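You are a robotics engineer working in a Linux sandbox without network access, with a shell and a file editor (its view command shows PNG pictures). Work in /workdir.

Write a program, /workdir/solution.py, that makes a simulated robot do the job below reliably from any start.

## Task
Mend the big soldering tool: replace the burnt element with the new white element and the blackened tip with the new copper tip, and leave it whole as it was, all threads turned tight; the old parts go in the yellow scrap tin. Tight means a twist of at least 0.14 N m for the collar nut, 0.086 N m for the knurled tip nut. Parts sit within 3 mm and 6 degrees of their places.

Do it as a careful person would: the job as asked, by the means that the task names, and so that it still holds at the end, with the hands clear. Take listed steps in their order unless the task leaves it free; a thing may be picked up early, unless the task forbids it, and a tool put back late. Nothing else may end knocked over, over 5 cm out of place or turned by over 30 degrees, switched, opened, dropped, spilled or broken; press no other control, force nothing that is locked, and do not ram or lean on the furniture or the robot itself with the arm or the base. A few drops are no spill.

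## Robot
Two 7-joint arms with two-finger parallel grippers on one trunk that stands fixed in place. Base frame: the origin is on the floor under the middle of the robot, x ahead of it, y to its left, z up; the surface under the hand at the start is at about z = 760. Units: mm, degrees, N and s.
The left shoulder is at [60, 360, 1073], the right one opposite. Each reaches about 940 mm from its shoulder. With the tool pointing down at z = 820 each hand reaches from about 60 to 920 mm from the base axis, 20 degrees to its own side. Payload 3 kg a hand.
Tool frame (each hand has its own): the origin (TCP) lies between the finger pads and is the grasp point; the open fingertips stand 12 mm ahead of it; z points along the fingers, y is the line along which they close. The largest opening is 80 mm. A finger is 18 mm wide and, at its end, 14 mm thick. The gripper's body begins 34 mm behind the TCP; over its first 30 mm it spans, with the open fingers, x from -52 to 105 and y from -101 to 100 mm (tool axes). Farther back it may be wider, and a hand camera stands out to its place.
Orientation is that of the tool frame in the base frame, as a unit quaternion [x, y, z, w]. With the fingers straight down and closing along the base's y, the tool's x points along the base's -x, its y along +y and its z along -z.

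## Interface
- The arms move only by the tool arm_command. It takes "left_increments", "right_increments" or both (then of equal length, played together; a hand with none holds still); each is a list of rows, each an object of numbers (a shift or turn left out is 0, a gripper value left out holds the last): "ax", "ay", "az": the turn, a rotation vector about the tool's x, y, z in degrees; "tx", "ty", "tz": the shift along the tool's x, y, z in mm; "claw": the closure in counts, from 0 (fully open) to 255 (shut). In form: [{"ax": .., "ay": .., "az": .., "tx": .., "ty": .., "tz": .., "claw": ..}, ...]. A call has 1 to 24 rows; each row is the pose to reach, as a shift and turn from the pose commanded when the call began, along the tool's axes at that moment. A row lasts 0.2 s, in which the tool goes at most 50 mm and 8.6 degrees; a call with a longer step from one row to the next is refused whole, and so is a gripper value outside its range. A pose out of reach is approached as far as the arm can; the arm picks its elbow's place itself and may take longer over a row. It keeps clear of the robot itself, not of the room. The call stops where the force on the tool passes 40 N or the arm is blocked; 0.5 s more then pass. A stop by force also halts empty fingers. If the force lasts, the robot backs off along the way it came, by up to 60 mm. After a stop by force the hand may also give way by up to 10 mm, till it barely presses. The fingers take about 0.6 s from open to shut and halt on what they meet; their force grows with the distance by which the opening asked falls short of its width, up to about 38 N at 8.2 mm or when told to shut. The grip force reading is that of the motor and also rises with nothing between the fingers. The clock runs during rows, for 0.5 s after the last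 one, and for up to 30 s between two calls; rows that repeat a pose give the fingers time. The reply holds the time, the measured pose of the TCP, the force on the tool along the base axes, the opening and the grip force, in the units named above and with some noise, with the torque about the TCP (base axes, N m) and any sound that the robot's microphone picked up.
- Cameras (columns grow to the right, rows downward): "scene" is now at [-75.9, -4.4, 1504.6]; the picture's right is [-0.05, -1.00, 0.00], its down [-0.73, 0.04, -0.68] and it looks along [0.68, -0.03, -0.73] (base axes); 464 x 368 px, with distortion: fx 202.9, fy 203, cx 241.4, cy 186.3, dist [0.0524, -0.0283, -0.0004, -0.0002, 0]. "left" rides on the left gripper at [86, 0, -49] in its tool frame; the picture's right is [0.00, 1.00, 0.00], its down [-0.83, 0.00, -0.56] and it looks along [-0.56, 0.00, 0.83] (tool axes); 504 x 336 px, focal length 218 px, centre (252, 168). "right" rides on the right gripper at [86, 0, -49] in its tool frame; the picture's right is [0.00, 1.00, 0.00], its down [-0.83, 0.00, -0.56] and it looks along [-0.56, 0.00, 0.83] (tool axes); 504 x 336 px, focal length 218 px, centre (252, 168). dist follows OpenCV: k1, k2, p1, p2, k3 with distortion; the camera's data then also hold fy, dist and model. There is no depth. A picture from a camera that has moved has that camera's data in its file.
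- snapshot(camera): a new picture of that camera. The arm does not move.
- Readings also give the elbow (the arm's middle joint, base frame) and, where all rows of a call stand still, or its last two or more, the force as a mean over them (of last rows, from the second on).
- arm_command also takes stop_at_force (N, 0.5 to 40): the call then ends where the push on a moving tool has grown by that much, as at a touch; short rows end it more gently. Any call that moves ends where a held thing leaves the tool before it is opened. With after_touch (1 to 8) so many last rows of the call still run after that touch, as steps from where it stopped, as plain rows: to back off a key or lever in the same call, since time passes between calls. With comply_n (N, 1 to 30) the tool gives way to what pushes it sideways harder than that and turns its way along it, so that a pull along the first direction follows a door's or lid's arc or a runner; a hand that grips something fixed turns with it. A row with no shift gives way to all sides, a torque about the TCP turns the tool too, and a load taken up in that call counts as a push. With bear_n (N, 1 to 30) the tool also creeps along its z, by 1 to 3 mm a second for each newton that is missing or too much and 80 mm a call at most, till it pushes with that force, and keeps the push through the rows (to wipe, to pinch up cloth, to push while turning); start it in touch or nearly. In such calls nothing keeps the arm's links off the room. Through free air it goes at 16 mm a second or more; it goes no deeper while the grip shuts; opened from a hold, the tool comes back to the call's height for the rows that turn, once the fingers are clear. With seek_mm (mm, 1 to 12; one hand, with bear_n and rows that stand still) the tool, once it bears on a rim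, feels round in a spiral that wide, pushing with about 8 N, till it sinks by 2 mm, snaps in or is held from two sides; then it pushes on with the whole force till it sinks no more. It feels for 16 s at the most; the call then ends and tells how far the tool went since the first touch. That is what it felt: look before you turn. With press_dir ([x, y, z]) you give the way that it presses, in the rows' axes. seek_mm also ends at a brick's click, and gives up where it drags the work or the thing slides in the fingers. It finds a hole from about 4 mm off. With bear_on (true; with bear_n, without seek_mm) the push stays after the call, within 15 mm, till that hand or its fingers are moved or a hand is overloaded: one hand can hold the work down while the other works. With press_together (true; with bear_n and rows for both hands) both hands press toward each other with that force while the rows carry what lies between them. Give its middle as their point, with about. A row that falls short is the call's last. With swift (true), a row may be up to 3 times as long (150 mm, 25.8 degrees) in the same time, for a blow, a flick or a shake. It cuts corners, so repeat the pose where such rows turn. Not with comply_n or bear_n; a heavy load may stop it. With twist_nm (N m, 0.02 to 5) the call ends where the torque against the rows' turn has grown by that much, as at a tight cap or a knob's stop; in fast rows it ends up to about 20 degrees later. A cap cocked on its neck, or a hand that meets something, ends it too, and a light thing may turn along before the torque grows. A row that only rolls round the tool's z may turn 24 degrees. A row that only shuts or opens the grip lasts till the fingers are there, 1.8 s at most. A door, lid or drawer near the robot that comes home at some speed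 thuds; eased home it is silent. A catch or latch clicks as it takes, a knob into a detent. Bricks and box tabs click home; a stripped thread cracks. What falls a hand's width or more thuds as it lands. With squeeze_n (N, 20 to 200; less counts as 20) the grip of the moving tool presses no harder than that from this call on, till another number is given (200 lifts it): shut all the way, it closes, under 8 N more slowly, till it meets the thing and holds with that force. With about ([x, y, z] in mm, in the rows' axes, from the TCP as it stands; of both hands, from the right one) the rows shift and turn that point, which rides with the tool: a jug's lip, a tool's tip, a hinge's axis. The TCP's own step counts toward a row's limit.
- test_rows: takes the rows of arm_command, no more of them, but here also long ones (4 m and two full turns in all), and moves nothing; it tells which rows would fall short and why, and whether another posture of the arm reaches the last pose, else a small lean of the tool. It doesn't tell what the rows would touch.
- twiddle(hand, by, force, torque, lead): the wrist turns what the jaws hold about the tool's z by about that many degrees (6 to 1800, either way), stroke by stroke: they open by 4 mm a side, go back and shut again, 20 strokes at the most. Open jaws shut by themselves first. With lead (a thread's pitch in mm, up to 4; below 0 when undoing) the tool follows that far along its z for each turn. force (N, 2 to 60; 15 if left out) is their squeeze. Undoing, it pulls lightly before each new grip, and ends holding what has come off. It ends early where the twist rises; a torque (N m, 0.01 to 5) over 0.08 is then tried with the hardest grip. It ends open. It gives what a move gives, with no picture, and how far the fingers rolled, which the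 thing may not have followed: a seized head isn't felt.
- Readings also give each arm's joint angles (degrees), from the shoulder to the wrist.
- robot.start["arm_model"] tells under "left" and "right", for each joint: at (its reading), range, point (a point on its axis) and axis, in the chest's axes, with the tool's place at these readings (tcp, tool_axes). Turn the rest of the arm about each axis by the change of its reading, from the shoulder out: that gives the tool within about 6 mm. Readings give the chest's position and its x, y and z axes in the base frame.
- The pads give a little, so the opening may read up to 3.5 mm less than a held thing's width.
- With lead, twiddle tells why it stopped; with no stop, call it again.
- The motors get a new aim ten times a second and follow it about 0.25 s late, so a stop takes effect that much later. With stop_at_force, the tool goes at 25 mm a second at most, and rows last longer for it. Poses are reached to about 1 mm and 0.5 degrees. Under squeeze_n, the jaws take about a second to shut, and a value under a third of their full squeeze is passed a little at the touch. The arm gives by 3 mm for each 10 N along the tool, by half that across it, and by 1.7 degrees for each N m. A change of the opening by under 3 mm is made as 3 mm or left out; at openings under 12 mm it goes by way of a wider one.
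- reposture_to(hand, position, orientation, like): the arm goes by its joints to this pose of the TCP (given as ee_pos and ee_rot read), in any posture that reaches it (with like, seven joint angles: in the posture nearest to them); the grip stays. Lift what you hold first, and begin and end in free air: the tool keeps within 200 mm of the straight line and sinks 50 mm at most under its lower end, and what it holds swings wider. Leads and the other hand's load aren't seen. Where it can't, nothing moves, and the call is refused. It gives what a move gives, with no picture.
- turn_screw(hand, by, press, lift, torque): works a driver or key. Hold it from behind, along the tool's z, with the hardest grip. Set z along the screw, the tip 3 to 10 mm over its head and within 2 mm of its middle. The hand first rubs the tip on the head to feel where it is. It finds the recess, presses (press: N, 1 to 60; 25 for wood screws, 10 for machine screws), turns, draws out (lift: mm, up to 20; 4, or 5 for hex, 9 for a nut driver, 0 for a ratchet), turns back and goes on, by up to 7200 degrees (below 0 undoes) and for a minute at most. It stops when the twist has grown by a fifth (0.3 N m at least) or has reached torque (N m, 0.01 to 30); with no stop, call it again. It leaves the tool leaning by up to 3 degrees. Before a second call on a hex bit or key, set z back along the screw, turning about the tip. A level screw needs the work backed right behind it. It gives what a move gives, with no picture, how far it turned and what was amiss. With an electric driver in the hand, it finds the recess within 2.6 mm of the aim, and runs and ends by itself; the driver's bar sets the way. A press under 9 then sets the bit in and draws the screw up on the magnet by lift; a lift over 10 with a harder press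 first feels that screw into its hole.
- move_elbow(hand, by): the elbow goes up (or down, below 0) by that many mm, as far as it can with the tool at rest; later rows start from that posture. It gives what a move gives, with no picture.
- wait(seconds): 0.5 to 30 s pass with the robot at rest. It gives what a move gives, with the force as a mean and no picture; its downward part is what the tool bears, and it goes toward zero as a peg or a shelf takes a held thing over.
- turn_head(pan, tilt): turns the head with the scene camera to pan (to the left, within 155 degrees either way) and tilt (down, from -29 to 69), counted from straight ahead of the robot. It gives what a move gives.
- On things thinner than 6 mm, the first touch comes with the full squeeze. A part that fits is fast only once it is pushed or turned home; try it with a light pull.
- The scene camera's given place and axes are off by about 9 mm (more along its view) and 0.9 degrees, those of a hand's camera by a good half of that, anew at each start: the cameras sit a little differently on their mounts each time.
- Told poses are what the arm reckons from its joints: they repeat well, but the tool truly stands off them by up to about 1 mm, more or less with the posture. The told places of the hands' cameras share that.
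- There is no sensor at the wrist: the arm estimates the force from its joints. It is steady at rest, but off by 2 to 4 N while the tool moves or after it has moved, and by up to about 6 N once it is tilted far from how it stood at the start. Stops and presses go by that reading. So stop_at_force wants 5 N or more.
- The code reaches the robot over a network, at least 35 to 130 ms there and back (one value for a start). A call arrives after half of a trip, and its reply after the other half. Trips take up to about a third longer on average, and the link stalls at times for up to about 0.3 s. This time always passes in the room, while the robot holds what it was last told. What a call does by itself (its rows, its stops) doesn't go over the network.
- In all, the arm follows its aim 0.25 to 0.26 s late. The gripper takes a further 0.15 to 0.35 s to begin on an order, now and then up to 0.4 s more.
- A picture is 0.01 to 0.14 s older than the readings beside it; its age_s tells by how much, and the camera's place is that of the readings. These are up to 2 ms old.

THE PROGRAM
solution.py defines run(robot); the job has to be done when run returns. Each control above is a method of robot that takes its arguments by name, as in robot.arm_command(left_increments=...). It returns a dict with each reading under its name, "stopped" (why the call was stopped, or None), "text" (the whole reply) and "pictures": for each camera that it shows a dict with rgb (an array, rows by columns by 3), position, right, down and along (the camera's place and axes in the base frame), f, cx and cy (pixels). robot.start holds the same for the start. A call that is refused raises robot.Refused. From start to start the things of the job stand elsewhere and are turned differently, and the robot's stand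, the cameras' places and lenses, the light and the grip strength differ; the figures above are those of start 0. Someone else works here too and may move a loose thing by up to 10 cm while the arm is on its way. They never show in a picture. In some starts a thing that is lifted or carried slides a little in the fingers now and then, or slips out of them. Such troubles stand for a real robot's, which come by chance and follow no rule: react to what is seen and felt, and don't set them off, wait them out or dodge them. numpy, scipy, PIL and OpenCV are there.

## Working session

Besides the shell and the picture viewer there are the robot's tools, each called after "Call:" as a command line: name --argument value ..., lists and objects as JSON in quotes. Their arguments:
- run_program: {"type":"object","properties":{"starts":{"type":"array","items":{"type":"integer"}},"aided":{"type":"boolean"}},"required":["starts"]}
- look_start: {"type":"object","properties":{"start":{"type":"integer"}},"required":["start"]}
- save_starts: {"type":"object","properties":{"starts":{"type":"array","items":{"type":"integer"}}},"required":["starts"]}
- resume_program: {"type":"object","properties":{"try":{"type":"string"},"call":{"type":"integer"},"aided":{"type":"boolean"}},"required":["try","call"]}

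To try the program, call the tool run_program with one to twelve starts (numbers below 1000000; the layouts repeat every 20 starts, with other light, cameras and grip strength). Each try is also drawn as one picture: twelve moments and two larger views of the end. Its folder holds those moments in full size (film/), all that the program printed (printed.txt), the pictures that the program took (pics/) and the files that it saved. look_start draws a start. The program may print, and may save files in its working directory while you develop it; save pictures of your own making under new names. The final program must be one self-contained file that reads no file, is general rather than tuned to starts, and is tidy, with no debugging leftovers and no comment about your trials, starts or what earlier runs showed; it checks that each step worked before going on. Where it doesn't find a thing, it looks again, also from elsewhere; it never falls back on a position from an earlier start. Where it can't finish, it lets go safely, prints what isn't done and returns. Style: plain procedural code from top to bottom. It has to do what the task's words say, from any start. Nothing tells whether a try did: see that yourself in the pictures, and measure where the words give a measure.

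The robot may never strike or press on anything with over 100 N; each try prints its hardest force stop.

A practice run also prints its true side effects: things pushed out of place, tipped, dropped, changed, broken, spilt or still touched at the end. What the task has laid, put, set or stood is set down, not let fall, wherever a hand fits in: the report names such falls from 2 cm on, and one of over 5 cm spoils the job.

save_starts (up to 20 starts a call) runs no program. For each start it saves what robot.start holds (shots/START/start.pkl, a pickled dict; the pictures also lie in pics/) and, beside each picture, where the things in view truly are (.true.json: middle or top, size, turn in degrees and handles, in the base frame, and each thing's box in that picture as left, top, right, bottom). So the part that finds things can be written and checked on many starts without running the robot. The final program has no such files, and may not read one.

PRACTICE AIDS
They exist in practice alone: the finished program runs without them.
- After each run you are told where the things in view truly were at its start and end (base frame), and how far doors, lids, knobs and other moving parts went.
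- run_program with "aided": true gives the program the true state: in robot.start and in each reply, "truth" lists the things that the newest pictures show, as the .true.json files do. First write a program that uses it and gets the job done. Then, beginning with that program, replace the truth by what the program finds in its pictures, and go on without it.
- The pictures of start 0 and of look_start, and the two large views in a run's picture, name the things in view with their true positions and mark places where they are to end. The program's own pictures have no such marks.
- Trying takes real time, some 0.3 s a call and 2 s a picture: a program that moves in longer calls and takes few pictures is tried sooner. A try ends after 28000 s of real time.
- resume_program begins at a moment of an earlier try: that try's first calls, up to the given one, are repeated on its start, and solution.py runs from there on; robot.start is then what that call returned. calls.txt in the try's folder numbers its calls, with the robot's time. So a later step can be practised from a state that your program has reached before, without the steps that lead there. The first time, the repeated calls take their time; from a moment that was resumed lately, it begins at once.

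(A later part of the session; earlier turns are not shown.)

```bash
cd /workdir; cat src/d_bench.py
```

```text
# ---------------------------------------------------------------- the bench

# grip: TCP over the foot; width: of the part there; seat: its foot over the bench when built in;
# lead: how far it slides on or in; pull: the most that lifting it may take.
# The barrel carries shield and collar; the head is the barrel with tip, sleeve and tip nut screwed on.
PARTS = {
    "tip nut": dict(shape="tip nut", grip=17.5, width=20.0, seat=172.0, lead=48, pull=9),
    "sleeve": dict(shape="sleeve", grip=17.5, width=11.0, seat=180.0, lead=40, pull=15),
    "old tip": dict(shape="tip", grip=36.0, width=8.0, seat=162.0, lead=16, pull=30),
    "barrel": dict(shape="barrel", grip=58.0, width=13.3, seat=116.0, lead=65, pull=12),
    "spacer": dict(shape="spacer", grip=23.5, width=27.4, seat=100.0, lead=56, pull=30),
    "old element": dict(shape="element", grip=55.0, width=8.0, seat=90.0, lead=10, pull=38),
    "new element": dict(shape="element", grip=55.0, width=8.0, seat=91.0, lead=10, pull=38),
    "new tip": dict(shape="tip", grip=37.0, width=8.0, seat=161.0, lead=16, pull=30),
    "head": dict(shape="head", grip=71.5, width=20.0, seat=116.0, lead=65, pull=12),
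}
RINGS = ("tip nut", "sleeve", "spacer")
RODS = ("old tip", "new tip", "old element", "new element")
LEANING_GRIP = (19.5, -36.0)  # only a leaning hand reaches well down the spacer with its palm clear of the element
# How a part lies on its side: the dip towards its top, and the TCP's distance from its foot for the grip.
LYING = {"tip nut": (0, 11), "sleeve": (4, 13), "spacer": (0, 10), "tip": (7.7, 37), "element": (3.5, 55),
         "barrel": (0, 49), "head": (0, 60)}
LOWEST_TCP = 16.0  # over the bench, with leaning fingers
TRAVEL = 275.0  # TCP over the bench at which every carried part clears the tool
RACK_HEIGHT = 18.0
COLLAR_FOOT = 91.0
COLLAR_TRAVEL = 7.0  # from tight to free
COLLAR_TIGHT = 0.14  # N m
COLLAR_TILT = -77.0  # a nearly level hand passes under the tip
SWING_BEGIN, SWING_MIDDLE, SWING_END = 62.0, 105.0, 152.0  # turns of that hand, clear of leaflet and joint ends
STROKE_LIFT = (SWING_END - SWING_BEGIN) / 180  # on a pitch of 2 mm
NUT_FOOT = 168.0
NUT_GRIP = 20.6  # for turning, with the palm clear of the tip
SURE_MATCH = 0.22
CLEAR_MATCH = 0.3  # calls for no second opinion
TIN_MATCH = 0.45
SEATED = 4.5  # a part that stops higher over its seat has caught on something
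# Offsets tried in turn where a part catches: along the pads, across them.
NUDGES = [(1, 0), (-1, 0), (0, 1), (0, -1), (2.2, 0), (-2.2, 0), (1.2, 1.2), (-1.2, -1.2), (1.2, -1.2), (-1.2, 1.2),
          (3.5, 0), (-3.5, 0)]
# Spots beside the stand for the parts that go back: towards the leaflet, away from the rack.
SPOTS = [(-60, 180), (-15, 180), (45, 170), (-105, 145), (-60, 125), (-15, 115), (45, 115), (-100, 70), (-105, 190),
         (-105, 0), (-85, -70), (-50, -105), (-95, -130), (-45, -160)]
HAND_ROOM = 110.0  # farther off than this, one part leaves room to grip another


def above(point, height):
    return level(point, S["table"] + height)


def on_tool(height):
    return above(S["axis"], height)


def shape_of(name):
    return SHAPES[PARTS[name]["shape"]]


def standing_shape(name):
    """The outline of a standing part, less what the rack hides."""
    if name in RODS:
        return [(radius, max(height, RACK_HEIGHT - 2)) for radius, height in shape_of(name)[1:]]
    return shape_of(name)


def lying_shape(name):
    return LYING_COLLAR if name in ("barrel", "head") else shape_of(name)


def beyond_tin(points):
    """How far points lie outside the tin, seen from above."""
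    return np.maximum(np.abs((points - S["tin"]) @ heading(S["tin yaw"])) - TIN_SIZE[0] / 2,
                      np.abs((points - S["tin"]) @ heading(S["tin yaw"] + 90)) - TIN_SIZE[1] / 2)


def clearance(point, yaw, tilt=0.0, opening=30.0, apart_from=None):
    """The least gap between the hand at that pose and what stands on the bench."""
    body = [(x, y, z) for z in (-34, -64, -100) for x in (-32, 0, 32) for y in range(-100, 101, 10)]
    body += [(x, y, z) for z in (-34, -64) for x in (-52, 50, 70, 90, 105) for y in (-30, 0, 30)]
    wrist = (-130, -160, -190) + ((-230, -270) if abs(tilt) > 40 else ())
    body += [(x, y, z) for z in wrist for x in (-50, 0, 50) for y in (-50, -20, 20, 50)]
    body += [(x, side * (opening / 2 + out), z) for x in (-9, 9) for side in (-1, 1)
             for out, z in ((0, 12), (14, 12), (18, -10), (35, -30))]
    body = point + np.array(body) @ attitude(yaw, tilt).T
    height = body[:, 2] - S["table"]
    posts = [(S["axis"], 22, 130), (S["axis"], 50, 35)] + [(hole, 22, RACK_HEIGHT) for hole in S["rack"]]
    for name, foot in [(name, on_tool(PARTS[name]["seat"])) for name in S["built in"]] + list(S["places"].items()):
        radius, length = np.max(shape_of(name), axis=0)
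        if name != apart_from:
            posts.append((foot, radius, foot[2] - S["table"] + length))
    gaps = [np.maximum(np.linalg.norm((body - foot)[:, :2], axis=1) - radius, height - top)
            for foot, radius, top in posts]
    gaps.append(S["leaflet"] + np.minimum(height * S["lean"], 55) - (body - S["axis"]) @ heading(S["ahead"]))
    if apart_from != "tin":
        gaps.append(np.maximum(beyond_tin(body), height - TIN_SIZE[2]))
    return float(np.min(gaps))


def wrist_can(yaw):
    return -90 <= yaw - S["radial"] <= 180


def grips(name):
    """The ways of holding a part, best first, as TCP over its foot and tilt of the hand."""
    return ([LEANING_GRIP] if name == "spacer" else []) + [(PARTS[name]["grip"], 0.0)]


def held_tilt():
    return S["grip"][1] if S["holding"] else 0.0


def free_yaw(name, foot, grip):
    """The turn of the hand that leaves most room for that grip on a part there, or None if there is no room."""
    point, tilt, opening = foot + grip[0] * UP, grip[1], PARTS[name]["width"] + 16
    gaps = {yaw: min(clearance(point, yaw, tilt, opening, name), clearance(point + 32 * UP, yaw, 0, opening, name), 12)
            for yaw in S["usual yaw"] + np.arange(-180, 181, 15)
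            if wrist_can(yaw) and (not tilt or yaw - S["radial"] < 100)}
    yaw = max(gaps, key=lambda yaw: gaps[yaw] - 0.03 * abs(yaw - S["usual yaw"]))
    return yaw if gaps[yaw] > 2 else None


def roomy_grips(name):
    return [grip for grip in grips(name) if free_yaw(name, S["places"][name], grip) is not None]


def rise():
    """Straight up to travel height; empty fingers turn down on the way."""
    height = S["aim"][2] - S["table"]
    if abs(S["tilt"]) > 5 and height < 125:
        go(above(S["aim"], 130))
    if abs(S["tilt"]) > 1 or height < TRAVEL - 2:
        go(above(S["aim"], max(TRAVEL, height)), S["yaw"], held_tilt())


def rest():
    rise()
    go(level(S["aim"], max(S["aim"][2], REST[2] - 60)))
    go(REST, 0, 0)


def straighten_arm():
    """The shoulder winds up as the arm works. Unwind it in free air before a joint runs out."""
    if abs(S["reply"]["right_joint angles"][2]) > 25:
        rest()
        note(S["robot"].reposture_to(hand="right", position=S["reply"]["right_ee_pos"],
                                     orientation=S["reply"]["right_ee_rot"], like=REST_POSTURE))
        dbg_move([], {"reposture": 1})  #DBG
        adopt_measured()


def over_tool(height, yaw, opening=None):
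    """Bring the hand over the tool, no lower than that height, and turn it there."""
    if np.linalg.norm((S["aim"] - S["axis"])[:2]) > 5:
        rise()
    go(on_tool(max(S["aim"][2] - S["table"], height)), opening=opening)
    go(S["aim"], yaw, 0)


# ---------------------------------------------------------------- finding the things

def photo(camera="right"):
    reply = S["robot"].snapshot(camera=camera)
    listen(reply)
    dbg_snap(reply, camera)  #DBG
    return prepared(reply["pictures"][camera], S["mount"] if camera == "right" else np.zeros(6))


def look(point, yaw, tilt=0.0, **options):
    """A picture from that pose, taken at rest."""
    poses = line(point, yaw, tilt)
    why = follow(poses + poses[-1:] * 2, **options)
    if why and why != "out of reach":
        raise GiveUp(f"a move was stopped: {why}")
    return photo()


def look_round_tool():
    over_tool(242, S["radial"] + 160)
    return [look(on_tool(242), S["radial"] + turn) for turn in (160, 70, -20)]


def park_left_arm():
    way = np.array([400.0, 400.0, 1200.0]) - S["reply"]["left_ee_pos"]
    way = Rotation.from_quat(S["reply"]["left_ee_rot"]).inv().apply(way)
    count = min(24, math.ceil(np.linalg.norm(way) / 40))
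    rows = [dict(zip(("tx", "ty", "tz"), map(float, way * (k + 1) / count))) for k in range(count)]
    note(S["robot"].arm_command(left_increments=rows))


def calibrate_over(middle):
    """Find how the hand camera sits, and the bench top. Gives the pictures and the points seen in them."""
    S["radial"] = radial = bearing(middle - RIGHT_SHOULDER)
    go(above(middle, 360), radial - 60, 0, opening=80)
    aside = 60 * heading(radial + 30)
    poses = [(0, 350, -60, 0), (1, 300, -60, 0), (-1, 300, -60, 0), (0, 295, -60, 20), (0, 295, -60, -20)]
    poses += [(0, 285, turn, 0) for turn in (-85, -30, 30, 90, 150)]
    views = [look(above(middle + step * aside, height), radial + turn, tilt) for step, height, turn, tilt in poses]
    S["mount"], points = calibrate(views)
    points = points[np.linalg.norm((points - middle)[:, :2], axis=1) < 420]
    S["table"] = table_height(points)
    return [prepared(view, S["mount"]) for view in views], points


def find_tool():
    """Find the tool and the leaflet behind it. Gives the pictures of the bench."""
    for pan in (None, 0, -30, 30):
        if pan is not None:
            rest()
            note(S["robot"].turn_head(pan=pan, tilt=45))
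        middle, clarity = spot_tool(photo("scene"), S["table"])
        if clarity < 0.5:
            continue
        views, points = calibrate_over(middle)
        S["axis"], match = locate(views[-5:], SHAPES["tool"], above(middle, COLLAR_FOOT), 75)
        spot, normal, count = leaning_plane(points, S["table"])
        log("TOOL", "%.2f %.2f" % (clarity, match), count, len(points))  #DBG
        if match > SURE_MATCH and count > 20:
            break
    else:
        raise GiveUp("the soldering tool is not to be seen")
    S["radial"] = bearing(S["axis"] - RIGHT_SHOULDER)
    close = look_round_tool()
    S["axis"] = locate(close, SHAPES["tool"], S["axis"], 3)[0]
    S["nut height"] = height_of(close, NUT_ON_TOOL, on_tool(NUT_FOOT))[0]
    S["table"] = float(np.median([S["table"], S["axis"][2] - COLLAR_FOOT, S["nut height"] - NUT_FOOT]))
    S["ahead"] = bearing(-normal)
    S["leaflet"] = (spot - on_tool(0)) @ normal / (heading(S["ahead"]) @ normal)
    S["lean"] = normal[2] / np.linalg.norm(normal[:2])
    return views


def look_all_round(name, place, heights):
    """Four pictures of a place, from as near and as low as the hand has room and reach to turn."""
    points = [above(place + shift, height) for shift in grid(200, 20.0) for height in heights]
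    point = next(point for point in sorted(points, key=lambda point: point[2] + 2.2 * math.dist(point[:2], place[:2]))
                 if 280 < math.dist(point[:2], RIGHT_SHOULDER[:2]) < 740
                 and all(clearance(point, yaw, 0, 50, name) > 10 for yaw in range(0, 360, 20)))
    rise()
    straighten_arm()
    go(above(point, TRAVEL), S["radial"] - 80, 0)
    views = [look(point, S["radial"] + turn) for turn in (-80, 5, 90, 175)]
    rise()
    return views


def recognise(name, views, shape, foot, reach, axis=UP, avoid=()):
    """Locate a part. A ring matches well only if it shows its bore."""
    foot, match = locate(views, shape, foot, reach, axis=axis, avoid=avoid)
    return foot, match + (0.3 * (bore_match(views, shape, foot, axis) - 0.7) if name in RINGS else 0)


def best_pose(name, views, place, others):
    """Try the part standing, lying and on its head. Gives match, foot and axis of the pose that fits best."""
    step, reach = (15, 16) if name in RINGS else (6, 35)
    shape, side = lying_shape(name), LYING[PARTS[name]["shape"]][0]

    def fallen(middle, yaw, dip, reach):
        foot, axis = resting(shape, above(middle, 0), yaw, dip)
        foot, match = recognise(name, views, shape, foot, reach, axis, others)
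        return match - 0.02, foot, axis

    _, foot, axis = max((fallen(place, yaw, side, reach) for yaw in range(0, 360, step)), key=lambda pose: pose[0])
    poses = [fallen(foot + axis * shape[-1][1] / 2, bearing(axis) + end + turn * step / 4, side, 4)
             for end in (0, 180) for turn in range(-3, 4)]
    poses += [fallen(place, 0, 90, reach)] if name in RINGS else []
    foot, match = recognise(name, views, standing_shape(name), above(place, 0), reach, avoid=others)
    log("INSPECT", name, place[:2], "h%.0f" % (views[0]["eye"][2] - 809), "up %.2f" % match, *["%.2f %s %.0f/%.0f;" % (m, f, bearing(a), -math.degrees(math.asin(a[2]))) for m, f, a in sorted(poses, key=lambda e: -e[0])[:1]], "flip %.2f" % min(max(p[0] for p in poses[k:k + 7]) for k in (0, 7)), dbg_true(name, 0))  #DBG
    return max(poses + [(match, foot, UP)], key=lambda pose: pose[0])


def search(name, around):
    """Look over the bench for a part that is not standing where it was expected. Gives its foot and axis."""
    others = [foot for other, foot in S["places"].items() if other != name] + [S["axis"]]
    others += [] if name in RODS else S["rack"]
    heights = [height for height in (95, 130, 175, 205, 235, TRAVEL) if height > shape_of(name)[-1][1] + 25]
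    tried, best = [], (0.0, None, None)
    for centre, reach in ((around, 120), (around, 200), (S["axis"], 270)):
        views = look_all_round(name, centre, [TRAVEL])
        foot, match = locate(views, standing_shape(name), above(centre, 0), reach, avoid=others)
        log("SEARCH", name, foot, "%.2f" % match)  #DBG
        places = [foot] if match > SURE_MATCH else []
        for place in places + list(spot_changes(S["bare bench"], views, above(centre, 0), reach)[:12]):
            apart = min(math.dist(place[:2], other[:2]) for other in others + tried)
            before_leaflet = (place - S["axis"]) @ heading(S["ahead"]) < S["leaflet"] + 15
            if best[0] < CLEAR_MATCH and apart > 14 and before_leaflet and beyond_tin(place) > 0:
                tried.append(place)
                pose = best_pose(name, look_all_round(name, place, heights), place, others)
                best = max(best, pose, key=lambda pose: pose[0])
        if best[0] > SURE_MATCH:
            return best[1:]
    raise GiveUp(f"the {name} is not to be found on the bench")


def find_tin():
    """Find the tin from above. Gives how much of its floor is covered."""
    rise()
    sweep = [S["radial"] + turn for turn in (-60, 30, 120)]
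    for centre, yaws, reach in ((S["tin"], [S["usual yaw"]], 130), (S["tin"], sweep, 200), (S["axis"], sweep, 300)):
        views = [look(above(centre, TRAVEL), yaw) for yaw in yaws]
        tin, tin_yaw, match = spot_tin(views, above(centre, 0), reach)
        log("TIN", tin, tin_yaw, "%.2f" % match, [tin_filling(view, tin, tin_yaw) for view in views])  #DBG
        if match > TIN_MATCH:
            S["tin"], S["tin yaw"] = tin, tin_yaw
            return tin_filling(views[0], tin, tin_yaw)
    raise GiveUp("the scrap tin is not to be seen")


def survey():
    """Find the tool, the tin and the new parts."""
    S["built in"] = {"tip nut", "sleeve", "old tip", "barrel", "spacer", "old element"}
    park_left_arm()
    S["bare bench"] = views = find_tool()
    guess = spot_copper(views, on_tool(0))
    S["rack side"] = np.sign((guess - S["axis"]) @ heading(S["ahead"] + 90))
    S["usual yaw"] = S["ahead"] + 35 * S["rack side"]
    S["tin"], S["tin yaw"], match = spot_tin(views, on_tool(0))
    log("SURVEY", S["mount"], "table %.1f" % S["table"], "axis", S["axis"], "nut %.1f" % S["nut height"], "ahead %.1f leaflet %.1f" % (S["ahead"], S["leaflet"]), S["tin"], S["tin yaw"], "%.2f" % match)  #DBG
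    if match < TIN_MATCH:
        find_tin()
    for name, reach in (("new tip", 8), ("new element", 60)):
        foot, match = locate(views, standing_shape(name), guess, reach, avoid=S["places"].values())
        log("NEW", name, foot, "%.2f" % match)  #DBG
        S["places"][name] = guess = foot if match > SURE_MATCH - 0.06 else search(name, guess)[0]
    S["rack"] = [guess + hole * (S["places"]["new tip"] - guess) for hole in range(4)]


def crosswise_pose(name, foot, yaw):
    """The lowest pose over a part from which the hand can look across its gripping turn and swing back."""
    for height in (112, 145, 175, 205, 235):
        for turn in (90, -90, 70, -70):
            gaps = [clearance(above(foot, height), yaw + turn * share, 0, PARTS[name]["width"] + 16, name)
                    for share in np.linspace(0, 1, 7)]
            if height > shape_of(name)[-1][1] + 40 and wrist_can(yaw + turn) and min(gaps) > 10:
                return above(foot, height), yaw + turn
    return above(foot, TRAVEL), yaw + (90 if wrist_can(yaw + 90) else -90)


def measure(name, grip):
    """Measure from two sides where a part stands. Gives its foot and how well it matches.

    The hand ends over the part, open and turned for that grip.
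    """
    shape, foot = standing_shape(name), S["places"][name]
    yaw = free_yaw(name, foot, grip)
    point, across = crosswise_pose(name, foot, yaw)
    rise()
    go(above(foot, TRAVEL), across, 0, opening=PARTS[name]["width"] + 16)
    views = [look(point, across)]
    seen, match = locate(views, shape, foot, 8)
    log("HIGH", name, seen - foot, "%.2f" % match, point[2], across, yaw)  #DBG
    if match > SURE_MATCH - 0.04:
        go(S["aim"], yaw, 0)
        views.append(look(level(seen, foot[2] + shape[-1][1] + 36), yaw))
        seen, match = recognise(name, views, shape, level(seen, foot[2]), 4)
        log("CLOSE", name, seen, seen - foot, "%.2f" % match, dbg_true(name, seen))  #DBG
    return above(seen, 0) if abs(seen[2] - S["table"]) < 4 else seen, match
```

```bash
cd /workdir; cat src/e_parts.py
```

```text
# ---------------------------------------------------------------- handling parts

def hand_for(foot, yaw):
    """Where the TCP must be for the held part to stand at foot."""
    return foot - attitude(yaw, held_tilt()) @ S["held foot"]


def held_foot():
    return S["pos"] + S["rot"] @ S["held foot"]


def release():
    jaws(min(S["width"] + 16, 80))


def leave_spacer():
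    """The spacer can ride up inside the collar. Shake it down while it is still threaded on the element."""
    for _ in range(5):
        follow([(S["aim"] - depth * UP, S["yaw"], 0) for depth in (14, 0, 14, 0, 14, 0, 0, 0)])
        view = photo()
        ring = np.array([heading(bearing(view["eye"] - S["axis"]) + turn) for turn in range(-40, 41, 10)])
        log("SPACER", "%.2f" % (warmth(view, on_tool(107) + 14 * ring) - warmth(view, on_tool(92) + 19 * ring)))  #DBG
        if warmth(view, on_tool(107) + 14 * ring) > warmth(view, on_tool(92) + 19 * ring) + 0.1:
            return
    S["doubts"].append("the spacer was not to be seen under the lifted collar")


def lean_in(name, poses):
    """Bring the hand down over the first of these poses that has room and is in reach. Gives it, or None."""
    for point, yaw, tilt in poses:
        route = [(above(point, TRAVEL), (S["yaw"] + yaw) / 2, 0), (above(point, TRAVEL), yaw, 0),
                 (above(point, 205), yaw, tilt), (point + 55 * UP, yaw, tilt), (point - 5 * UP, yaw, tilt)]
        if wrist_can(yaw) and clearance(point, yaw, tilt, PARTS[name]["width"] + 16, name) > 2 and in_reach(route):
            if not any(move(*pose) for pose in route[1:-1]) and in_reach(line(*route[-1], step=10)):
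                return point, yaw, tilt
            rise()
            straighten_arm()
    return None


def pinch(name, point, axis):
    """Grip a fallen part, if there is room with the hand leaning towards its top, else from straight above.

    Tells what was amiss: "hemmed in", "missed" or None.
    """
    length, opening = shape_of(name)[-1][1], PARTS[name]["width"] + 16
    on_head = axis[2] < -0.5
    ways = [(turn + 180 * (tilt > 0), tilt) for tilt in (32, -48, 20, -30)
            for turn in (range(0, 360, 30) if on_head else [0])]
    ways += [(turn, 0) for turn in range(0, 360, 30 if on_head else 90 if name in RINGS else 180)]
    rise()
    straighten_arm()
    jaws(opening)
    pose = lean_in(name, [(point, S["radial"] + 45 + wrap(bearing(axis) + turn - S["radial"] - 45), tilt)
                          for turn, tilt in ways])
    if pose is None:
        return "hemmed in"
    widths = [PARTS[name]["width"]] + [length] * (name in RINGS and not pose[2])
    for outwards in (0, 12, 24) if name in ("barrel", "head") else (0,):  # the shield may be in the way
        settle(point + 35 * UP + outwards * axis, *pose[1:])
        move(above(S["aim"], LOWEST_TCP - 3), step=1.25, stop_at_force=5)
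        width = jaws(0) if S["pos"][2] - S["table"] < LOWEST_TCP + 5 else 80
        log("PINCH", name, "%.1f" % (S["pos"][2] - S["table"]), width, S["yaw"], S["tilt"])  #DBG
        if 6 < width < 22 if name in ("barrel", "head") else min(abs(width - right) for right in widths) < 2.5:
            S["holding"] = name
            return None
        jaws(opening)
        go(S["aim"] + 35 * UP)
    rise()
    return "missed"


def stand_up(name, foot, axis):
    """Take up a fallen part, lean the hand the other way and set the part down. Tells what was amiss, or None.

    A part on its head comes to lie on its side; one that the hand could not lean to is only laid on a free spot.
    """
    shape, along = lying_shape(name), LYING[PARTS[name]["shape"]][1]
    trouble = pinch(name, above(foot + along * axis, LOWEST_TCP), axis)
    if trouble:
        return trouble
    turn = -np.sign(S["tilt"]) * math.degrees(math.acos(axis[2]))
    tilt = np.clip(S["tilt"] + turn, *((-48, 32) if name in RINGS else (-68, 45)))
    rights = abs(tilt - S["tilt"]) > (83 if name in RODS else 60)
    tilt = tilt if rights else S["tilt"]
    swing = attitude(S["yaw"], tilt) @ S["rot"].T
    middle, axis = swing @ (foot + axis * shape[-1][1] / 2 - S["pos"]), swing @ axis
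    under = resting(shape, np.zeros(3), 0, -math.degrees(math.asin(axis[2])))[0][2] + axis[2] * shape[-1][1] / 2
    S["held foot"] = attitude(S["yaw"], tilt).T @ (middle - under * UP)
    S["grip"] = (max(under - middle[2], LOWEST_TCP), 0.0)
    yaws = [S["radial"] + turn for turn in (90, 60, 120, -90, -60, 30, 150, 0, -30)]
    if not rights:  # a heading from which it can be taken with a leaning hand
        yaws = [S["radial"] + wrap(S["yaw"] - bearing(axis) + turn) for turn in (-90, -60, -30, 0, 30, 60, 90)]
    go(S["aim"] + 40 * UP, step=5)
    rise()
    S["places"].pop(name)
    spots = [*filter(is_free, S["rack"] if rights and name in RODS else []), *free_spots()]
    if lean_in(name, [(above(spot, S["grip"][0]) - level(attitude(yaw, tilt) @ S["held foot"], 0), yaw, tilt)
                      for spot in spots for yaw in yaws]) is None:
        raise GiveUp(f"there is no room to stand the {name} up")
    move(S["aim"] - 85 * UP, step=1.25, stop_at_force=5)
    log("STOOD", name, "%.1f %.1f" % (S["pos"][2] - S["table"], S["grip"][0]), S["pos"][:2], "%.0f %.0f" % (S["yaw"], tilt), dbg_true(name, held_foot()))  #DBG
    S["places"][name] = above(held_foot(), 0)
    release()
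    go(S["aim"] + 60 * UP, step=10)
    rise()
    return None


def find_again(name):
    """Bring the open hand over a part on the bench, and choose its grip. Tells what was amiss, or None.

    A part that is not seen there is looked for, and stood up if it has fallen over.
    """
    for searched in (False, True):
        roomy = roomy_grips(name)
        if roomy and name not in S["fallen"]:
            foot, match = measure(name, roomy[0])
            if match > (SURE_MATCH if searched else CLEAR_MATCH):
                S["places"][name], S["grip"] = foot, roomy[0]
                return None
        if searched:
            return "unclear" if roomy else "hemmed in"
        foot, axis = search(name, S["places"][name])
        if axis[2] < 0.5:
            S["places"][name] = above(foot + axis * lying_shape(name)[-1][1] / 2, 0)
            S["fallen"].add(name)
            return stand_up(name, foot, axis) or "stood up"
        S["places"][name] = foot
        S["fallen"].discard(name)
        straighten_arm()


def take(name):
    """Grip a part and lift it to travel height. Tells what was amiss, such as "missed" or "stuck", or None."""
    part = PARTS[name]
    opening = part["width"] + 16
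    straighten_arm()
    if name in S["places"]:
        trouble = find_again(name)
        if trouble:
            return trouble
        foot, yaw = S["places"][name], S["yaw"]
    else:
        foot, yaw, S["grip"] = on_tool(part["seat"]), S["usual yaw"], grips(name)[0]
        over_tool(part["seat"] + part["grip"] + 30, yaw, opening)
    point, tilt = foot + S["grip"][0] * UP, S["grip"][1]
    settle(point + 22 * UP, yaw, tilt)
    blocked = move(point, yaw, tilt, step=5, stop_at_force=8)
    if blocked or abs(jaws(0) - part["width"]) > 2.2:
        log("MISSED", name, blocked, S["width"])  #DBG
        jaws(opening)
        rise()
        return "missed"
    S["holding"] = name
    S["held foot"] = S["rot"].T @ (foot - S["pos"]) * [1, 0, 1]
    dbg_held("grip")  #DBG
    start = S["aim"]
    for height, step in ((6, 1), (38, 4)):
        if move(start + height * UP, step=step, stop_at_force=part["pull"]):
            log("STUCK", name, S["pos"] - start)  #DBG
            move(start, step=1.25, stop_at_force=part["pull"] + 5)
            jaws(opening)
            return "stuck"
    if name in ("barrel", "head") and name not in S["places"]:
        leave_spacer()
    go(above(start, TRAVEL), step=25)
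    S["places"].pop(name, None)
    S["built in"].discard(name)
    return None


def check_hold():
    """See whether the part has slid in the fingers, and allow for it. Gives the picture."""
    shape = shape_of(S["holding"])
    if S["holding"] in ("barrel", "head"):
        shape = HANGING_COLLAR + shape[3:]
    view = look(S["aim"], S["yaw"], held_tilt())
    height, match = height_of([view], shape, held_foot(), 16)
    log("HOLD", S["holding"], "%.1f %.2f" % (held_foot()[2] - height, match))  #DBG
    if match > height_of([view], shape, held_foot(), 2)[1] + 0.09:
        S["held foot"] += S["rot"][2] * (height - held_foot()[2])
    dbg_held("look")  #DBG
    return view


def lower(foot, yaw, lead):
    """Bring the held part down by touch. Gives how far it stopped above foot."""
    point = hand_for(foot, yaw)
    go(level(point, S["aim"][2]), yaw, held_tilt())
    go(point + (lead + 26) * UP)
    adopt_measured()
    settle(point + (lead + 14) * UP, yaw, held_tilt())
    if not move(point + 3 * UP, step=1.25, stop_at_force=6):
        move(point - 16 * UP, step=1, stop_at_force=5)
    dbg_held("down %.1f" % (S["pos"][2] - point[2]))  #DBG
    return S["pos"][2] - point[2]


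def is_free(spot):
    gaps = [np.linalg.norm((spot - other)[:2]) for other in S["places"].values()]
    return min(gaps, default=99) > 38 and beyond_tin(spot) > 28


def free_spots():
    spots = [on_tool(0) + forward * heading(S["ahead"]) - aside * S["rack side"] * heading(S["ahead"] + 90)
             for forward, aside in SPOTS]
    return filter(is_free, spots)


def park(name, clear_of=None):
    """Stand the held part on a free spot beside the stand, if need be well clear of another part."""
    for foot in free_spots():
        yaw = free_yaw(name, foot, S["grip"])
        if yaw is None or clear_of and np.linalg.norm(foot - S["places"][clear_of]) < HAND_ROOM:
            continue
        go(above(foot, TRAVEL), yaw, held_tilt())
        tin, tin_yaw, match = spot_tin([check_hold()], foot, 130)
        if match > TIN_MATCH and np.linalg.norm(tin - foot) < 110:
            S["tin"], S["tin yaw"] = tin, tin_yaw
        yaw, hanging = free_yaw(name, foot, S["grip"]), 26 if name in ("barrel", "head") else 0
        if is_free(foot) and yaw is not None and -13 < lower(foot, yaw, hanging) < 14:
            S["places"][name] = above(held_foot(), 0)
            release()
            rise()
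            return True
        rise()
    raise GiveUp(f"there is no free spot for the {name}")


def feel_in(name, yaw):
    """Lower the held part onto its seat, feeling for the way where it catches. Tells whether it got there."""
    foot = on_tool(PARTS[name]["seat"])
    seated = 12 if name in ("barrel", "head") else SEATED  # from there on the collar is on its thread: no lifting
    high = lower(foot, yaw, PARTS[name]["lead"])
    for forward, aside in NUDGES:
        if high < seated:
            break
        log("CAUGHT", name, "%.1f" % high)  #DBG
        if name in RINGS:
            down = list(map(float, -S["aim_rot"][2]))
            send([{}, {}], (S["aim"], S["aim_rot"], yaw, held_tilt()), bear_n=8, seek_mm=3, press_dir=down)
            adopt_measured()
        if held_foot()[2] - foot[2] > high - 3:
            point = hand_for(foot + forward * heading(yaw) + aside * heading(yaw + 90), yaw)
            go(S["aim"] + 5 * UP, step=2.5)
            settle(level(point, S["aim"][2]), yaw, held_tilt())
        move(level(S["aim"], hand_for(foot, yaw)[2] - 8), step=1, stop_at_force=5)
        high = held_foot()[2] - foot[2]
        dbg_held("again %.1f" % high)  #DBG
    return -6 < high < seated


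def build_in(name):
    """Put the held part in its place on the tool. Tells whether it is seen there."""
    seat, shape, yaw = PARTS[name]["seat"], shape_of(name), S["usual yaw"]
    go(on_tool(TRAVEL), yaw, held_tilt())
    check_hold()
    if not feel_in(name, yaw):
        go(on_tool(TRAVEL), step=10)
        park(name)
        return False
    release()
    over = on_tool(seat + shape[-1][1] + 45)
    go(over)
    for turn in (0, 70):
        match = height_of([look(over, yaw + turn)], shape, on_tool(seat), 4)[1]
        log("BUILT", name, "0 %.2f" % match, dbg_true(name, on_tool(seat)))  #DBG
        if match > 0.08:
            S["built in"].add(name)
            return True
    return False


def press_element():
    """Push the element into its catch with the shut fingertips."""
    top = PARTS["new element"]["seat"] + shape_of("new element")[-1][1] + 12
    over_tool(top + 30, S["usual yaw"])
    jaws(0)
    for _ in range(3):
        settle(on_tool(top + 10), S["usual yaw"])
        if not move(on_tool(top - 10), step=1, stop_at_force=5):
            raise GiveUp("the white element is not in its socket")
        move(S["aim"] - 18 * UP, step=0.8, stop_at_force=31)
        go(on_tool(top + 25), step=5)
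        if not S["popped"]:
            return


def tin_approach(length):
    """A leaning pose of the hand from which a rod tips over along the tin, and that the arm can take."""
    choices = []
    for turn in (0, 10, -10, 20, -20, 30, -30):
        for yaw in S["tin yaw"] + turn + 180 * np.arange(-2, 3):
            for tilt in (-30, -20):
                point = S["tin"] + 4 * UP - 25 * heading(yaw) - length * attitude(yaw, tilt)[:, 2]
                gap = clearance(point, yaw, tilt, apart_from="tin")
                if wrist_can(yaw) and gap > 6:
                    choices.append((min(gap, 25) - 0.2 * abs(turn) - 0.5 * (tilt + 30), point, yaw, tilt))
    for _, point, yaw, tilt in sorted(choices, key=lambda choice: -choice[0]):
        route = [(above(point, TRAVEL), (S["yaw"] + yaw) / 2, 0), (above(point, TRAVEL), yaw, 0),
                 (above(point, 205), yaw, tilt / 2), (above(point, 135), yaw, tilt), (point, yaw, tilt)]
        if in_reach(route):
            return point, yaw, tilt
    raise GiveUp("the scrap tin cannot be reached")


def more_in_tin():
    """Tells whether another part has come to lie in the tin."""
    for _ in range(2):
        filling = find_tin()
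        if filling > S["scrap"] + 100:
            S["scrap"] = filling
            return True
    return False


def scrap(name):
    """Lay the held rod into the tin."""
    for _ in range(4):
        find_tin()
        point, yaw, tilt = tin_approach(S["held foot"][2])
        go(above(point, TRAVEL), yaw, 0)
        tin, tin_yaw, match = spot_tin([look(above(point, 130), yaw, tilt)], S["tin"], 130)
        log("TIN2", tin - S["tin"], tin_yaw, "%.2f" % match, yaw, tilt)  #DBG
        if match > 0.25 and np.linalg.norm(tin - S["tin"]) < 14 and abs(wrap(tin_yaw - S["tin yaw"], 180)) < 15:
            if not move(point + 12 * UP, step=5, stop_at_force=6):
                move(point - 8 * UP, step=1, stop_at_force=5)
            log("TIN3", S["pos"] - point)  #DBG
            if S["pos"][2] - point[2] < 16:
                jaws(30)
                if not more_in_tin():
                    S["doubts"].append(f"the {name} is not to be seen in the tin")
                return True
    raise GiveUp("the way into the scrap tin is blocked")


def make_room(name):
    """Set aside the tallest of the parts that stand round this one."""
    near = [other for other, foot in S["places"].items() if other not in RODS + (name,) and roomy_grips(other)
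            and np.linalg.norm(foot - S["places"][name]) < HAND_ROOM]
    log("MAKE ROOM", name, near)  #DBG
    if not near:
        raise GiveUp(f"there is no room for the hand round the {name}")
    transfer(max(near, key=lambda other: shape_of(other)[-1][1]), lambda other: park(other, name))


def transfer(name, deliver, loosen=None):
    """Take a part and deliver it; after a slip, find it and begin again."""
    troubles = []
    for _ in range(12):
        try:
            troubles.append(take(name))
            if troubles[-1] is None and deliver(name):
                return
        except Dropped:
            log("DROPPED", name, S["pos"], dbg_true(name, S["pos"]))  #DBG
            troubles.append("dropped")
            if np.linalg.norm((S["pos"] - S["axis"])[:2]) > 12:
                S["places"][name] = above(held_foot(), 0)
                S["fallen"].add(name)
            else:
                S["places"].pop(name, None)
            jaws(PARTS[name]["width"] + 16)
            rise()
            if deliver is scrap and more_in_tin():
                S["places"].pop(name, None)
                return
        if troubles[-1] == "hemmed in":
            make_room(name)
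        if troubles[-1] == "stuck" and name not in S["places"]:
            if deliver is build_in:  # it has slipped onto its seat, and its thread has caught
                S["built in"].add(name)
                return
            if loosen:
                loosen()
        if troubles[-2:] == ["missed", "missed"]:
            S["places"].setdefault(name, on_tool(0))
            S["fallen"].add(name)
            S["built in"].discard(name)
    raise GiveUp(f"the {name} could not be moved")
```

```bash
cd /workdir; cat src/f_job.py src/z_debug.py; cat dev/droptest.py
```

```text
# ---------------------------------------------------------------- the tip nut

def turn_nut(way, presses, height):
    """Half turns of the tip nut, way 1 undoing; pressing on it keeps the barrel from spinning along."""
    yaw = S["radial"] + 70 - 90 * way
    straighten_arm()
    over_tool(215, yaw, 32)
    for press in presses:
        settle(on_tool(height + NUT_GRIP), yaw)
        if abs(jaws(0) - PARTS["tip nut"]["width"]) > 2.2:
            raise GiveUp("the tip nut is not on the tool")
        roll(180 * way, bear_n=press)
        jaws(32)
        height = min(max(height + 0.5 * way, NUT_FOOT), PARTS["tip nut"]["seat"])
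        go(above(S["aim"], height + NUT_GRIP + 1))
        roll(-180 * way)


def undo_nut():
    dbg_begin()  #DBG
    turn_nut(1, [25] + [10] * 8, NUT_FOOT)


def undo_nut_further():
    turn_nut(1, [30, 15, 10], NUT_FOOT + 2)


def tighten_nut():
    """Screw the tip nut down, tighten it against the pressed barrel, and see that it is as low as it was."""
    high = PARTS["tip nut"]["seat"] - NUT_FOOT
    for allowed in (1.3, 1.8, 2.3):
        turn_nut(-1, [8] + [24] * math.ceil(2 * max(high, 0) + 3.5), NUT_FOOT + high)
        seen, match = height_of(look_round_tool(), NUT_ON_TOOL, on_tool(NUT_FOOT))
        high = seen - S["nut height"]
        log("NUT", "%.1f %.2f" % (high, match), dbg_true("tip nut", on_tool(NUT_FOOT)))  #DBG
        if high < allowed and match > 0.08:
            S["built in"] = {"new element", "spacer", "head"}
            return
    raise GiveUp("the tip nut does not go down its thread")


# ---------------------------------------------------------------- the collar nut

def at_collar(turn, lift, back=0.0):
    """The pose for gripping the collar from the side, turn counted from the line of the arm."""
    yaw = S["radial"] + turn
    point = on_tool(COLLAR_FOOT + 23 + lift) + 3 * heading(yaw)
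    return point - back * attitude(yaw, COLLAR_TILT)[:, 2], yaw, COLLAR_TILT


def swing(turn, begin_lift, end_lift, **options):
    """Swing the hand round the collar to that turn."""
    first = S["yaw"] - S["radial"]
    count = max(1, math.ceil(abs(turn - first) / 7))
    why = follow([at_collar(first + (turn - first) * share, begin_lift + (end_lift - begin_lift) * share)
                  for share in np.arange(1, count + 1) / count], **options)
    if why == "out of reach":
        raise GiveUp("the arm cannot swing round the collar nut")
    return why


def collar_lift():
    """Look at the collar from the side. Gives how far it stands above where it was first seen."""
    view = look(*at_collar(SWING_MIDDLE, 0, 70), opening=58)
    height, match = height_of([view], COLLAR_ON_TOOL, on_tool(COLLAR_FOOT + 3), 9)
    log("COLLAR", "%.1f %.2f" % (height - S["table"], match), dbg_true("collar", on_tool(COLLAR_FOOT)))  #DBG
    if match < 0.12:
        raise GiveUp("the collar nut is not to be seen on the tool")
    return min(max(height - S.setdefault("collar height", height), 0), COLLAR_TRAVEL)


def face_collar():
    point, yaw, tilt = at_collar(SWING_MIDDLE, 0, 70)
    straighten_arm()
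    rise()
    go(above(point, TRAVEL), yaw, 0)
    go(above(point, TRAVEL), yaw, tilt)


def close_in(lift):
    go(*at_collar(SWING_MIDDLE, lift, 20))
    adopt_measured()
    go(*at_collar(SWING_MIDDLE, lift), step=5, stop_at_force=12)


def grip_collar():
    if abs(jaws(0) - 39) > 3:
        raise GiveUp("the collar nut is not between the fingers")


def leave_collar():
    jaws(58)
    go(*at_collar(S["yaw"] - S["radial"], 0, 70))
    go(above(S["aim"], TRAVEL))
    rise()


def undo_collar():
    """Unscrew the collar until a light pull lifts it."""
    face_collar()
    lift = collar_lift()
    close_in(lift)
    for _ in range(28):
        swing(SWING_BEGIN, lift, lift)
        grip_collar()
        raised = min(COLLAR_TRAVEL, lift + STROKE_LIFT)
        swing(SWING_END, lift, raised)
        if lift >= COLLAR_TRAVEL:
            if not move(S["aim"] + 4 * UP, step=1, stop_at_force=8):
                move(S["aim"] - 4 * UP, step=1, stop_at_force=6)
                leave_collar()
                return
            move(*at_collar(SWING_END, lift))
        lift = raised
        jaws(54)
    raise GiveUp("the collar nut does not come free")


def tightening_stroke(lift):
    """Turn the collar down a stroke, or till the fingers slip round it. Gives the twist that it stood."""
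    swing(SWING_END, lift, lift)
    grip_collar()
    swing(SWING_BEGIN, lift, max(0, lift - STROKE_LIFT))
    twist = S["reply"]["right_moment"][2]
    jaws(54)
    log("TIGHTEN", "%.1f %.2f" % (lift, twist - S["reply"]["right_moment"][2]), dbg_true("collar", on_tool(COLLAR_FOOT)))  #DBG
    return twist - S["reply"]["right_moment"][2]


def tighten_collar():
    """Screw the collar down the whole of its thread and three strokes more. See and feel that it is tight."""
    face_collar()
    lift, thread = collar_lift(), COLLAR_TRAVEL
    for _ in range(3):
        close_in(lift)
        twists = [tightening_stroke(max(0, lift - stroke * STROKE_LIFT))
                  for stroke in range(math.ceil(thread / STROKE_LIFT) + 3)]
        swing(SWING_MIDDLE, 0, 0)
        lift = thread = collar_lift()
        if lift < 3 and np.mean(twists[-3:]) > COLLAR_TIGHT:
            break
    else:
        if lift >= 3:
            raise GiveUp("the collar nut does not go down its thread")
        S["doubts"].append("the fingers slip round the collar nut, but its twist could not be told from the noise")
    leave_collar()


# ---------------------------------------------------------------- the job

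def close_up():
    """Tighten the collar over an element that sits in its catch. Work on the tip nut can jolt it out."""
    for tries_left in (3, 2, 1, 0):
        if S["popped"]:
            undo_collar()
            transfer("head", park, undo_collar)
            press_element()
            transfer("head", build_in)
        if not S["popped"] or not tries_left:
            tighten_collar()
        if not S["popped"]:
            return
    S["doubts"].append("the white element is in its place but was heard to leave its catch")


def withdraw():
    go(above(S["aim"], TRAVEL + 100))


def let_go():
    """Set down what the hand holds and take the hand clear."""
    try:
        if S["tilt"] < -50 and S["aim"][2] - S["table"] < 150:
            leave_collar()
        if S["holding"]:
            rise()
            park(S["holding"])
    except (GiveUp, Dropped, S["robot"].Refused) as trouble:
        print(f"The part could not be set aside: {trouble}.")
    try:
        if S["holding"]:
            S["holding"] = None
            move(above(S["aim"], 14), step=1.25, stop_at_force=6)
        release()
        rise()
    except (GiveUp, S["robot"].Refused) as trouble:
        print(f"The hand could not be lifted clear: {trouble}.")


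def run(robot):
    begin(robot)
    steps = [
        ("find the tool and the parts", survey),
        ("undo the tip nut", undo_nut),
        ("take off the tip nut", transfer, "tip nut", park, undo_nut_further),
        ("take off the sleeve", transfer, "sleeve", park),
        ("scrap the blackened tip", transfer, "old tip", scrap),
        ("undo the collar nut", undo_collar),
        ("lift off barrel, shield and collar", transfer, "barrel", park, undo_collar),
        ("take off the spacer", transfer, "spacer", park),
        ("scrap the burnt element", transfer, "old element", scrap),
        ("fit the white element", transfer, "new element", build_in),
        ("push the element home", press_element),
        ("put back the spacer", transfer, "spacer", build_in),
        ("put back barrel, shield and collar", transfer, "barrel", build_in),
        ("fit the copper tip", transfer, "new tip", build_in),
        ("put back the sleeve", transfer, "sleeve", build_in),
        ("put back the tip nut", transfer, "tip nut", build_in),
        ("tighten the tip nut", tighten_nut),
        ("tighten the collar nut", close_up),
        ("take the hand clear", withdraw),
    ]
    for done, (_, step, *details) in enumerate(steps):
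        log("STEP", steps[done][0])  #DBG
        try:
            step(*details)
        except Exception as trouble:  # whatever it is, the hand must let go safely
            log("GIVEUP", trouble)  #DBG
            let_go()
            print(f"Stopped because {trouble}. Not done: " + "; ".join(left[0] for left in steps[done:]) + ".")
            break
    else:
        dbg_end()  #DBG
        print("The soldering tool is mended, with both nuts tight.")
    for doubt in S["doubts"]:
        print(f"In doubt: {doubt}.")

np.set_printoptions(precision=1, suppress=True, linewidth=250)
import sys as _sys, time as _time, pickle as _pickle
_LOG = open('log.txt', 'w'); _D = {'n': 0}; _T = {}; _PK = open('views.pk', 'wb')
_NM = {'tip nut':'knurled tip nut','sleeve':'tip sleeve','old tip':'blackened tip','barrel':'steel barrel','spacer':'ceramic spacer','old element':'burnt element','new element':'white element','new tip':'copper tip','collar':'collar nut','head':'steel barrel'}
def log(*a): print('  #', *a, file=_LOG, flush=True)
def _out(*a): print(*a, file=_LOG, flush=True)
def dbg_truth(r):
    t = r.get('truth', []); t = t['things'] if isinstance(t, dict) else t; o = []
    for x in t:
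        n = x['name']
        if 'size' in x and 'centre' in x and 'dispenser' not in n:
            _T[n] = dict(x, n=_D['n'])
            s = '%s:%d,%d,%d-%d/%d/%d' % (n.split()[-1] if 'element' not in n and n[-3:] not in ('tip','nut') else n.split()[0], *x['centre'][:2], *x['foot_top_z'], x['yaw'], x['tilt'])
            if _D.get(n) != s: o.append(s)
            _D[n] = s
    if o: _out('      T', ' '.join(o))
def dbg_true(name, foot):
    x = _T.get(_NM[name])
    if not x: return ''
    return 'true%s %s yaw %d tilt %d' % ('' if x['n'] == _D['n'] else '(old)', np.r_[x['centre'][:2], x['foot_top_z'][0]] - foot, x['yaw'], x['tilt'])
def dbg_held(tag):
    x = _T.get(_NM[S['holding']])
    if not x: return log('HELD', S['holding'], tag, S['held foot'])
    log('HELD', S['holding'], tag, S['held foot'], 'true-est' + ('' if x['n'] == _D['n'] else '(old)'), S['rot'].T @ (np.r_[x['centre'][:2], x['foot_top_z'][0]] - held_foot()), 'tilt', x['tilt'])
def _who():
    fr = _sys._getframe(2); names = []
    while fr and len(names) < 3:
        if fr.f_code.co_name not in ('send', 'follow', 'move', 'go', '<listcomp>', '<lambda>', 'photo'): names.append(fr.f_code.co_name)
        if fr.f_code.co_name == 'run': break
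        fr = fr.f_back
    return '<'.join(names)
def dbg_move(rows, options):
    r = S['reply']; _D['n'] += 1
    f = lambda v: ','.join('%g' % round(x, 2) for x in v)
    _out(_D['n'], _who(), 'p', f(S['pos']), 'y%.0f t%.0f' % (S['yaw'], S['tilt']), 'e', f(np.round(S['pos'] - S['aim'], 1)), 'er', f(np.round(Rotation.from_matrix(S['rot'] @ S['aim_rot'].T).as_rotvec(degrees=True), 1)),
        'F', f(r['right_ft_force']), 'M', f(r['right_moment']), 'w', S['width'], 'g', r['right_finger_force'], 'J', f(np.round(r['right_joint angles'])), *['%s=%s' % kv for kv in options.items()])
    for l in r['text'].split('\n'):
        if not l.startswith(('t:', 'left_', 'right_', 'chest', 'head', 'pictures', 'left joints', 'right joints', 'truth', 'stops so far')): _out('     |', l[:110])
    dbg_truth(r)
def dbg_snap(reply, cam):
    _D['n'] += 1; who = _who(); _out(_D['n'], 'snap', cam, who); dbg_truth(reply)
    p = dict(reply['pictures'][cam]); p['png'] = cv2.imencode('.png', p.pop('rgb'))[1]
    _pickle.dump(dict(p, n=_D['n'], cam=cam, who=who, S={k: v for k, v in S.items() if k not in ('robot', 'reply', 'bare bench')}, truth=dict(_T)), _PK); _PK.flush()
def dbg_end():
    pass
def dbg_begin():
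    pass

# ---- practice experiment: topple parts on purpose, then recover them (whole job)
import traceback as _tb
_rng = np.random.default_rng(int(_time.time() * 1000) % 100000)
_go0, _transfer0, _SP0 = go, transfer, list(SPOTS)
_drop = {}
def go(point, yaw=None, tilt=None, **options):
    if _sys._getframe(1).f_code.co_name == 'take' and S['holding'] in _drop and options.get('step') == 25:
        name = S['holding']; _drop.pop(name)
        log('FORCED SLIP', name)
        w, t0 = S['width'], S['tilt']
        if name in RODS:
            _go0(above(S['aim'], TRAVEL))
            spot = on_tool(0) + 25 * heading(S['ahead']) - 140 * heading(S['ahead'] + 90)
            _go0(above(spot, TRAVEL), S['ahead'] + 170)
            _go0(above(spot, 70), S['yaw'], _rng.choice([-1, 1]) * _rng.uniform(15, 25))
            _go0(above(spot, 45), step=10)
        else:
            _go0(S['aim'] + 2 * UP, S['yaw'], -_rng.uniform(35, 45), step=25)
        r = S['robot'].arm_command(right_increments=[{'claw': closure(w + 10)}]); listen(r); dbg_truth(r)
        S['holding'] = None
        _go0(S['aim'] + 60 * UP, S['yaw'], S['tilt'])
        _go0(above(S['aim'], TRAVEL), S['yaw'], t0, step=25)
        S['holding'] = name
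        raise Dropped
    return _go0(point, yaw, tilt, **options)
def _lay(name):
    if find_again(name): return
    r0, place = S['radial'], S['places'][name]
    SPOTS[:] = [(a, b) for a, b in zip(_rng.uniform(-120, 80, 60), _rng.uniform(70, 205, 60))]
    S['radial'] += _rng.uniform(-60, 60)
    try: log('TESTLAY', name, stand_up(name, place + shape_of(name)[-1][1] * UP, -UP))
    finally: SPOTS[:] = _SP0; S['radial'] = r0
    if _rng.random() < 0.6:
        S['fallen'].add(name)
        if all(np.linalg.norm(place - p) > 30 for n, p in S['places'].items() if n != name): S['places'][name] = place
def transfer(name, deliver, loosen=None):
    if deliver is build_in and name != 'new element' and _rng.random() < (0.4 if name in RODS else 0.75):
        log('TEST', name)
        if name in RINGS: _lay(name)
        else: _drop[name] = 1
    try: _transfer0(name, deliver, loosen)
    except Exception: _out(_tb.format_exc()); raise
```

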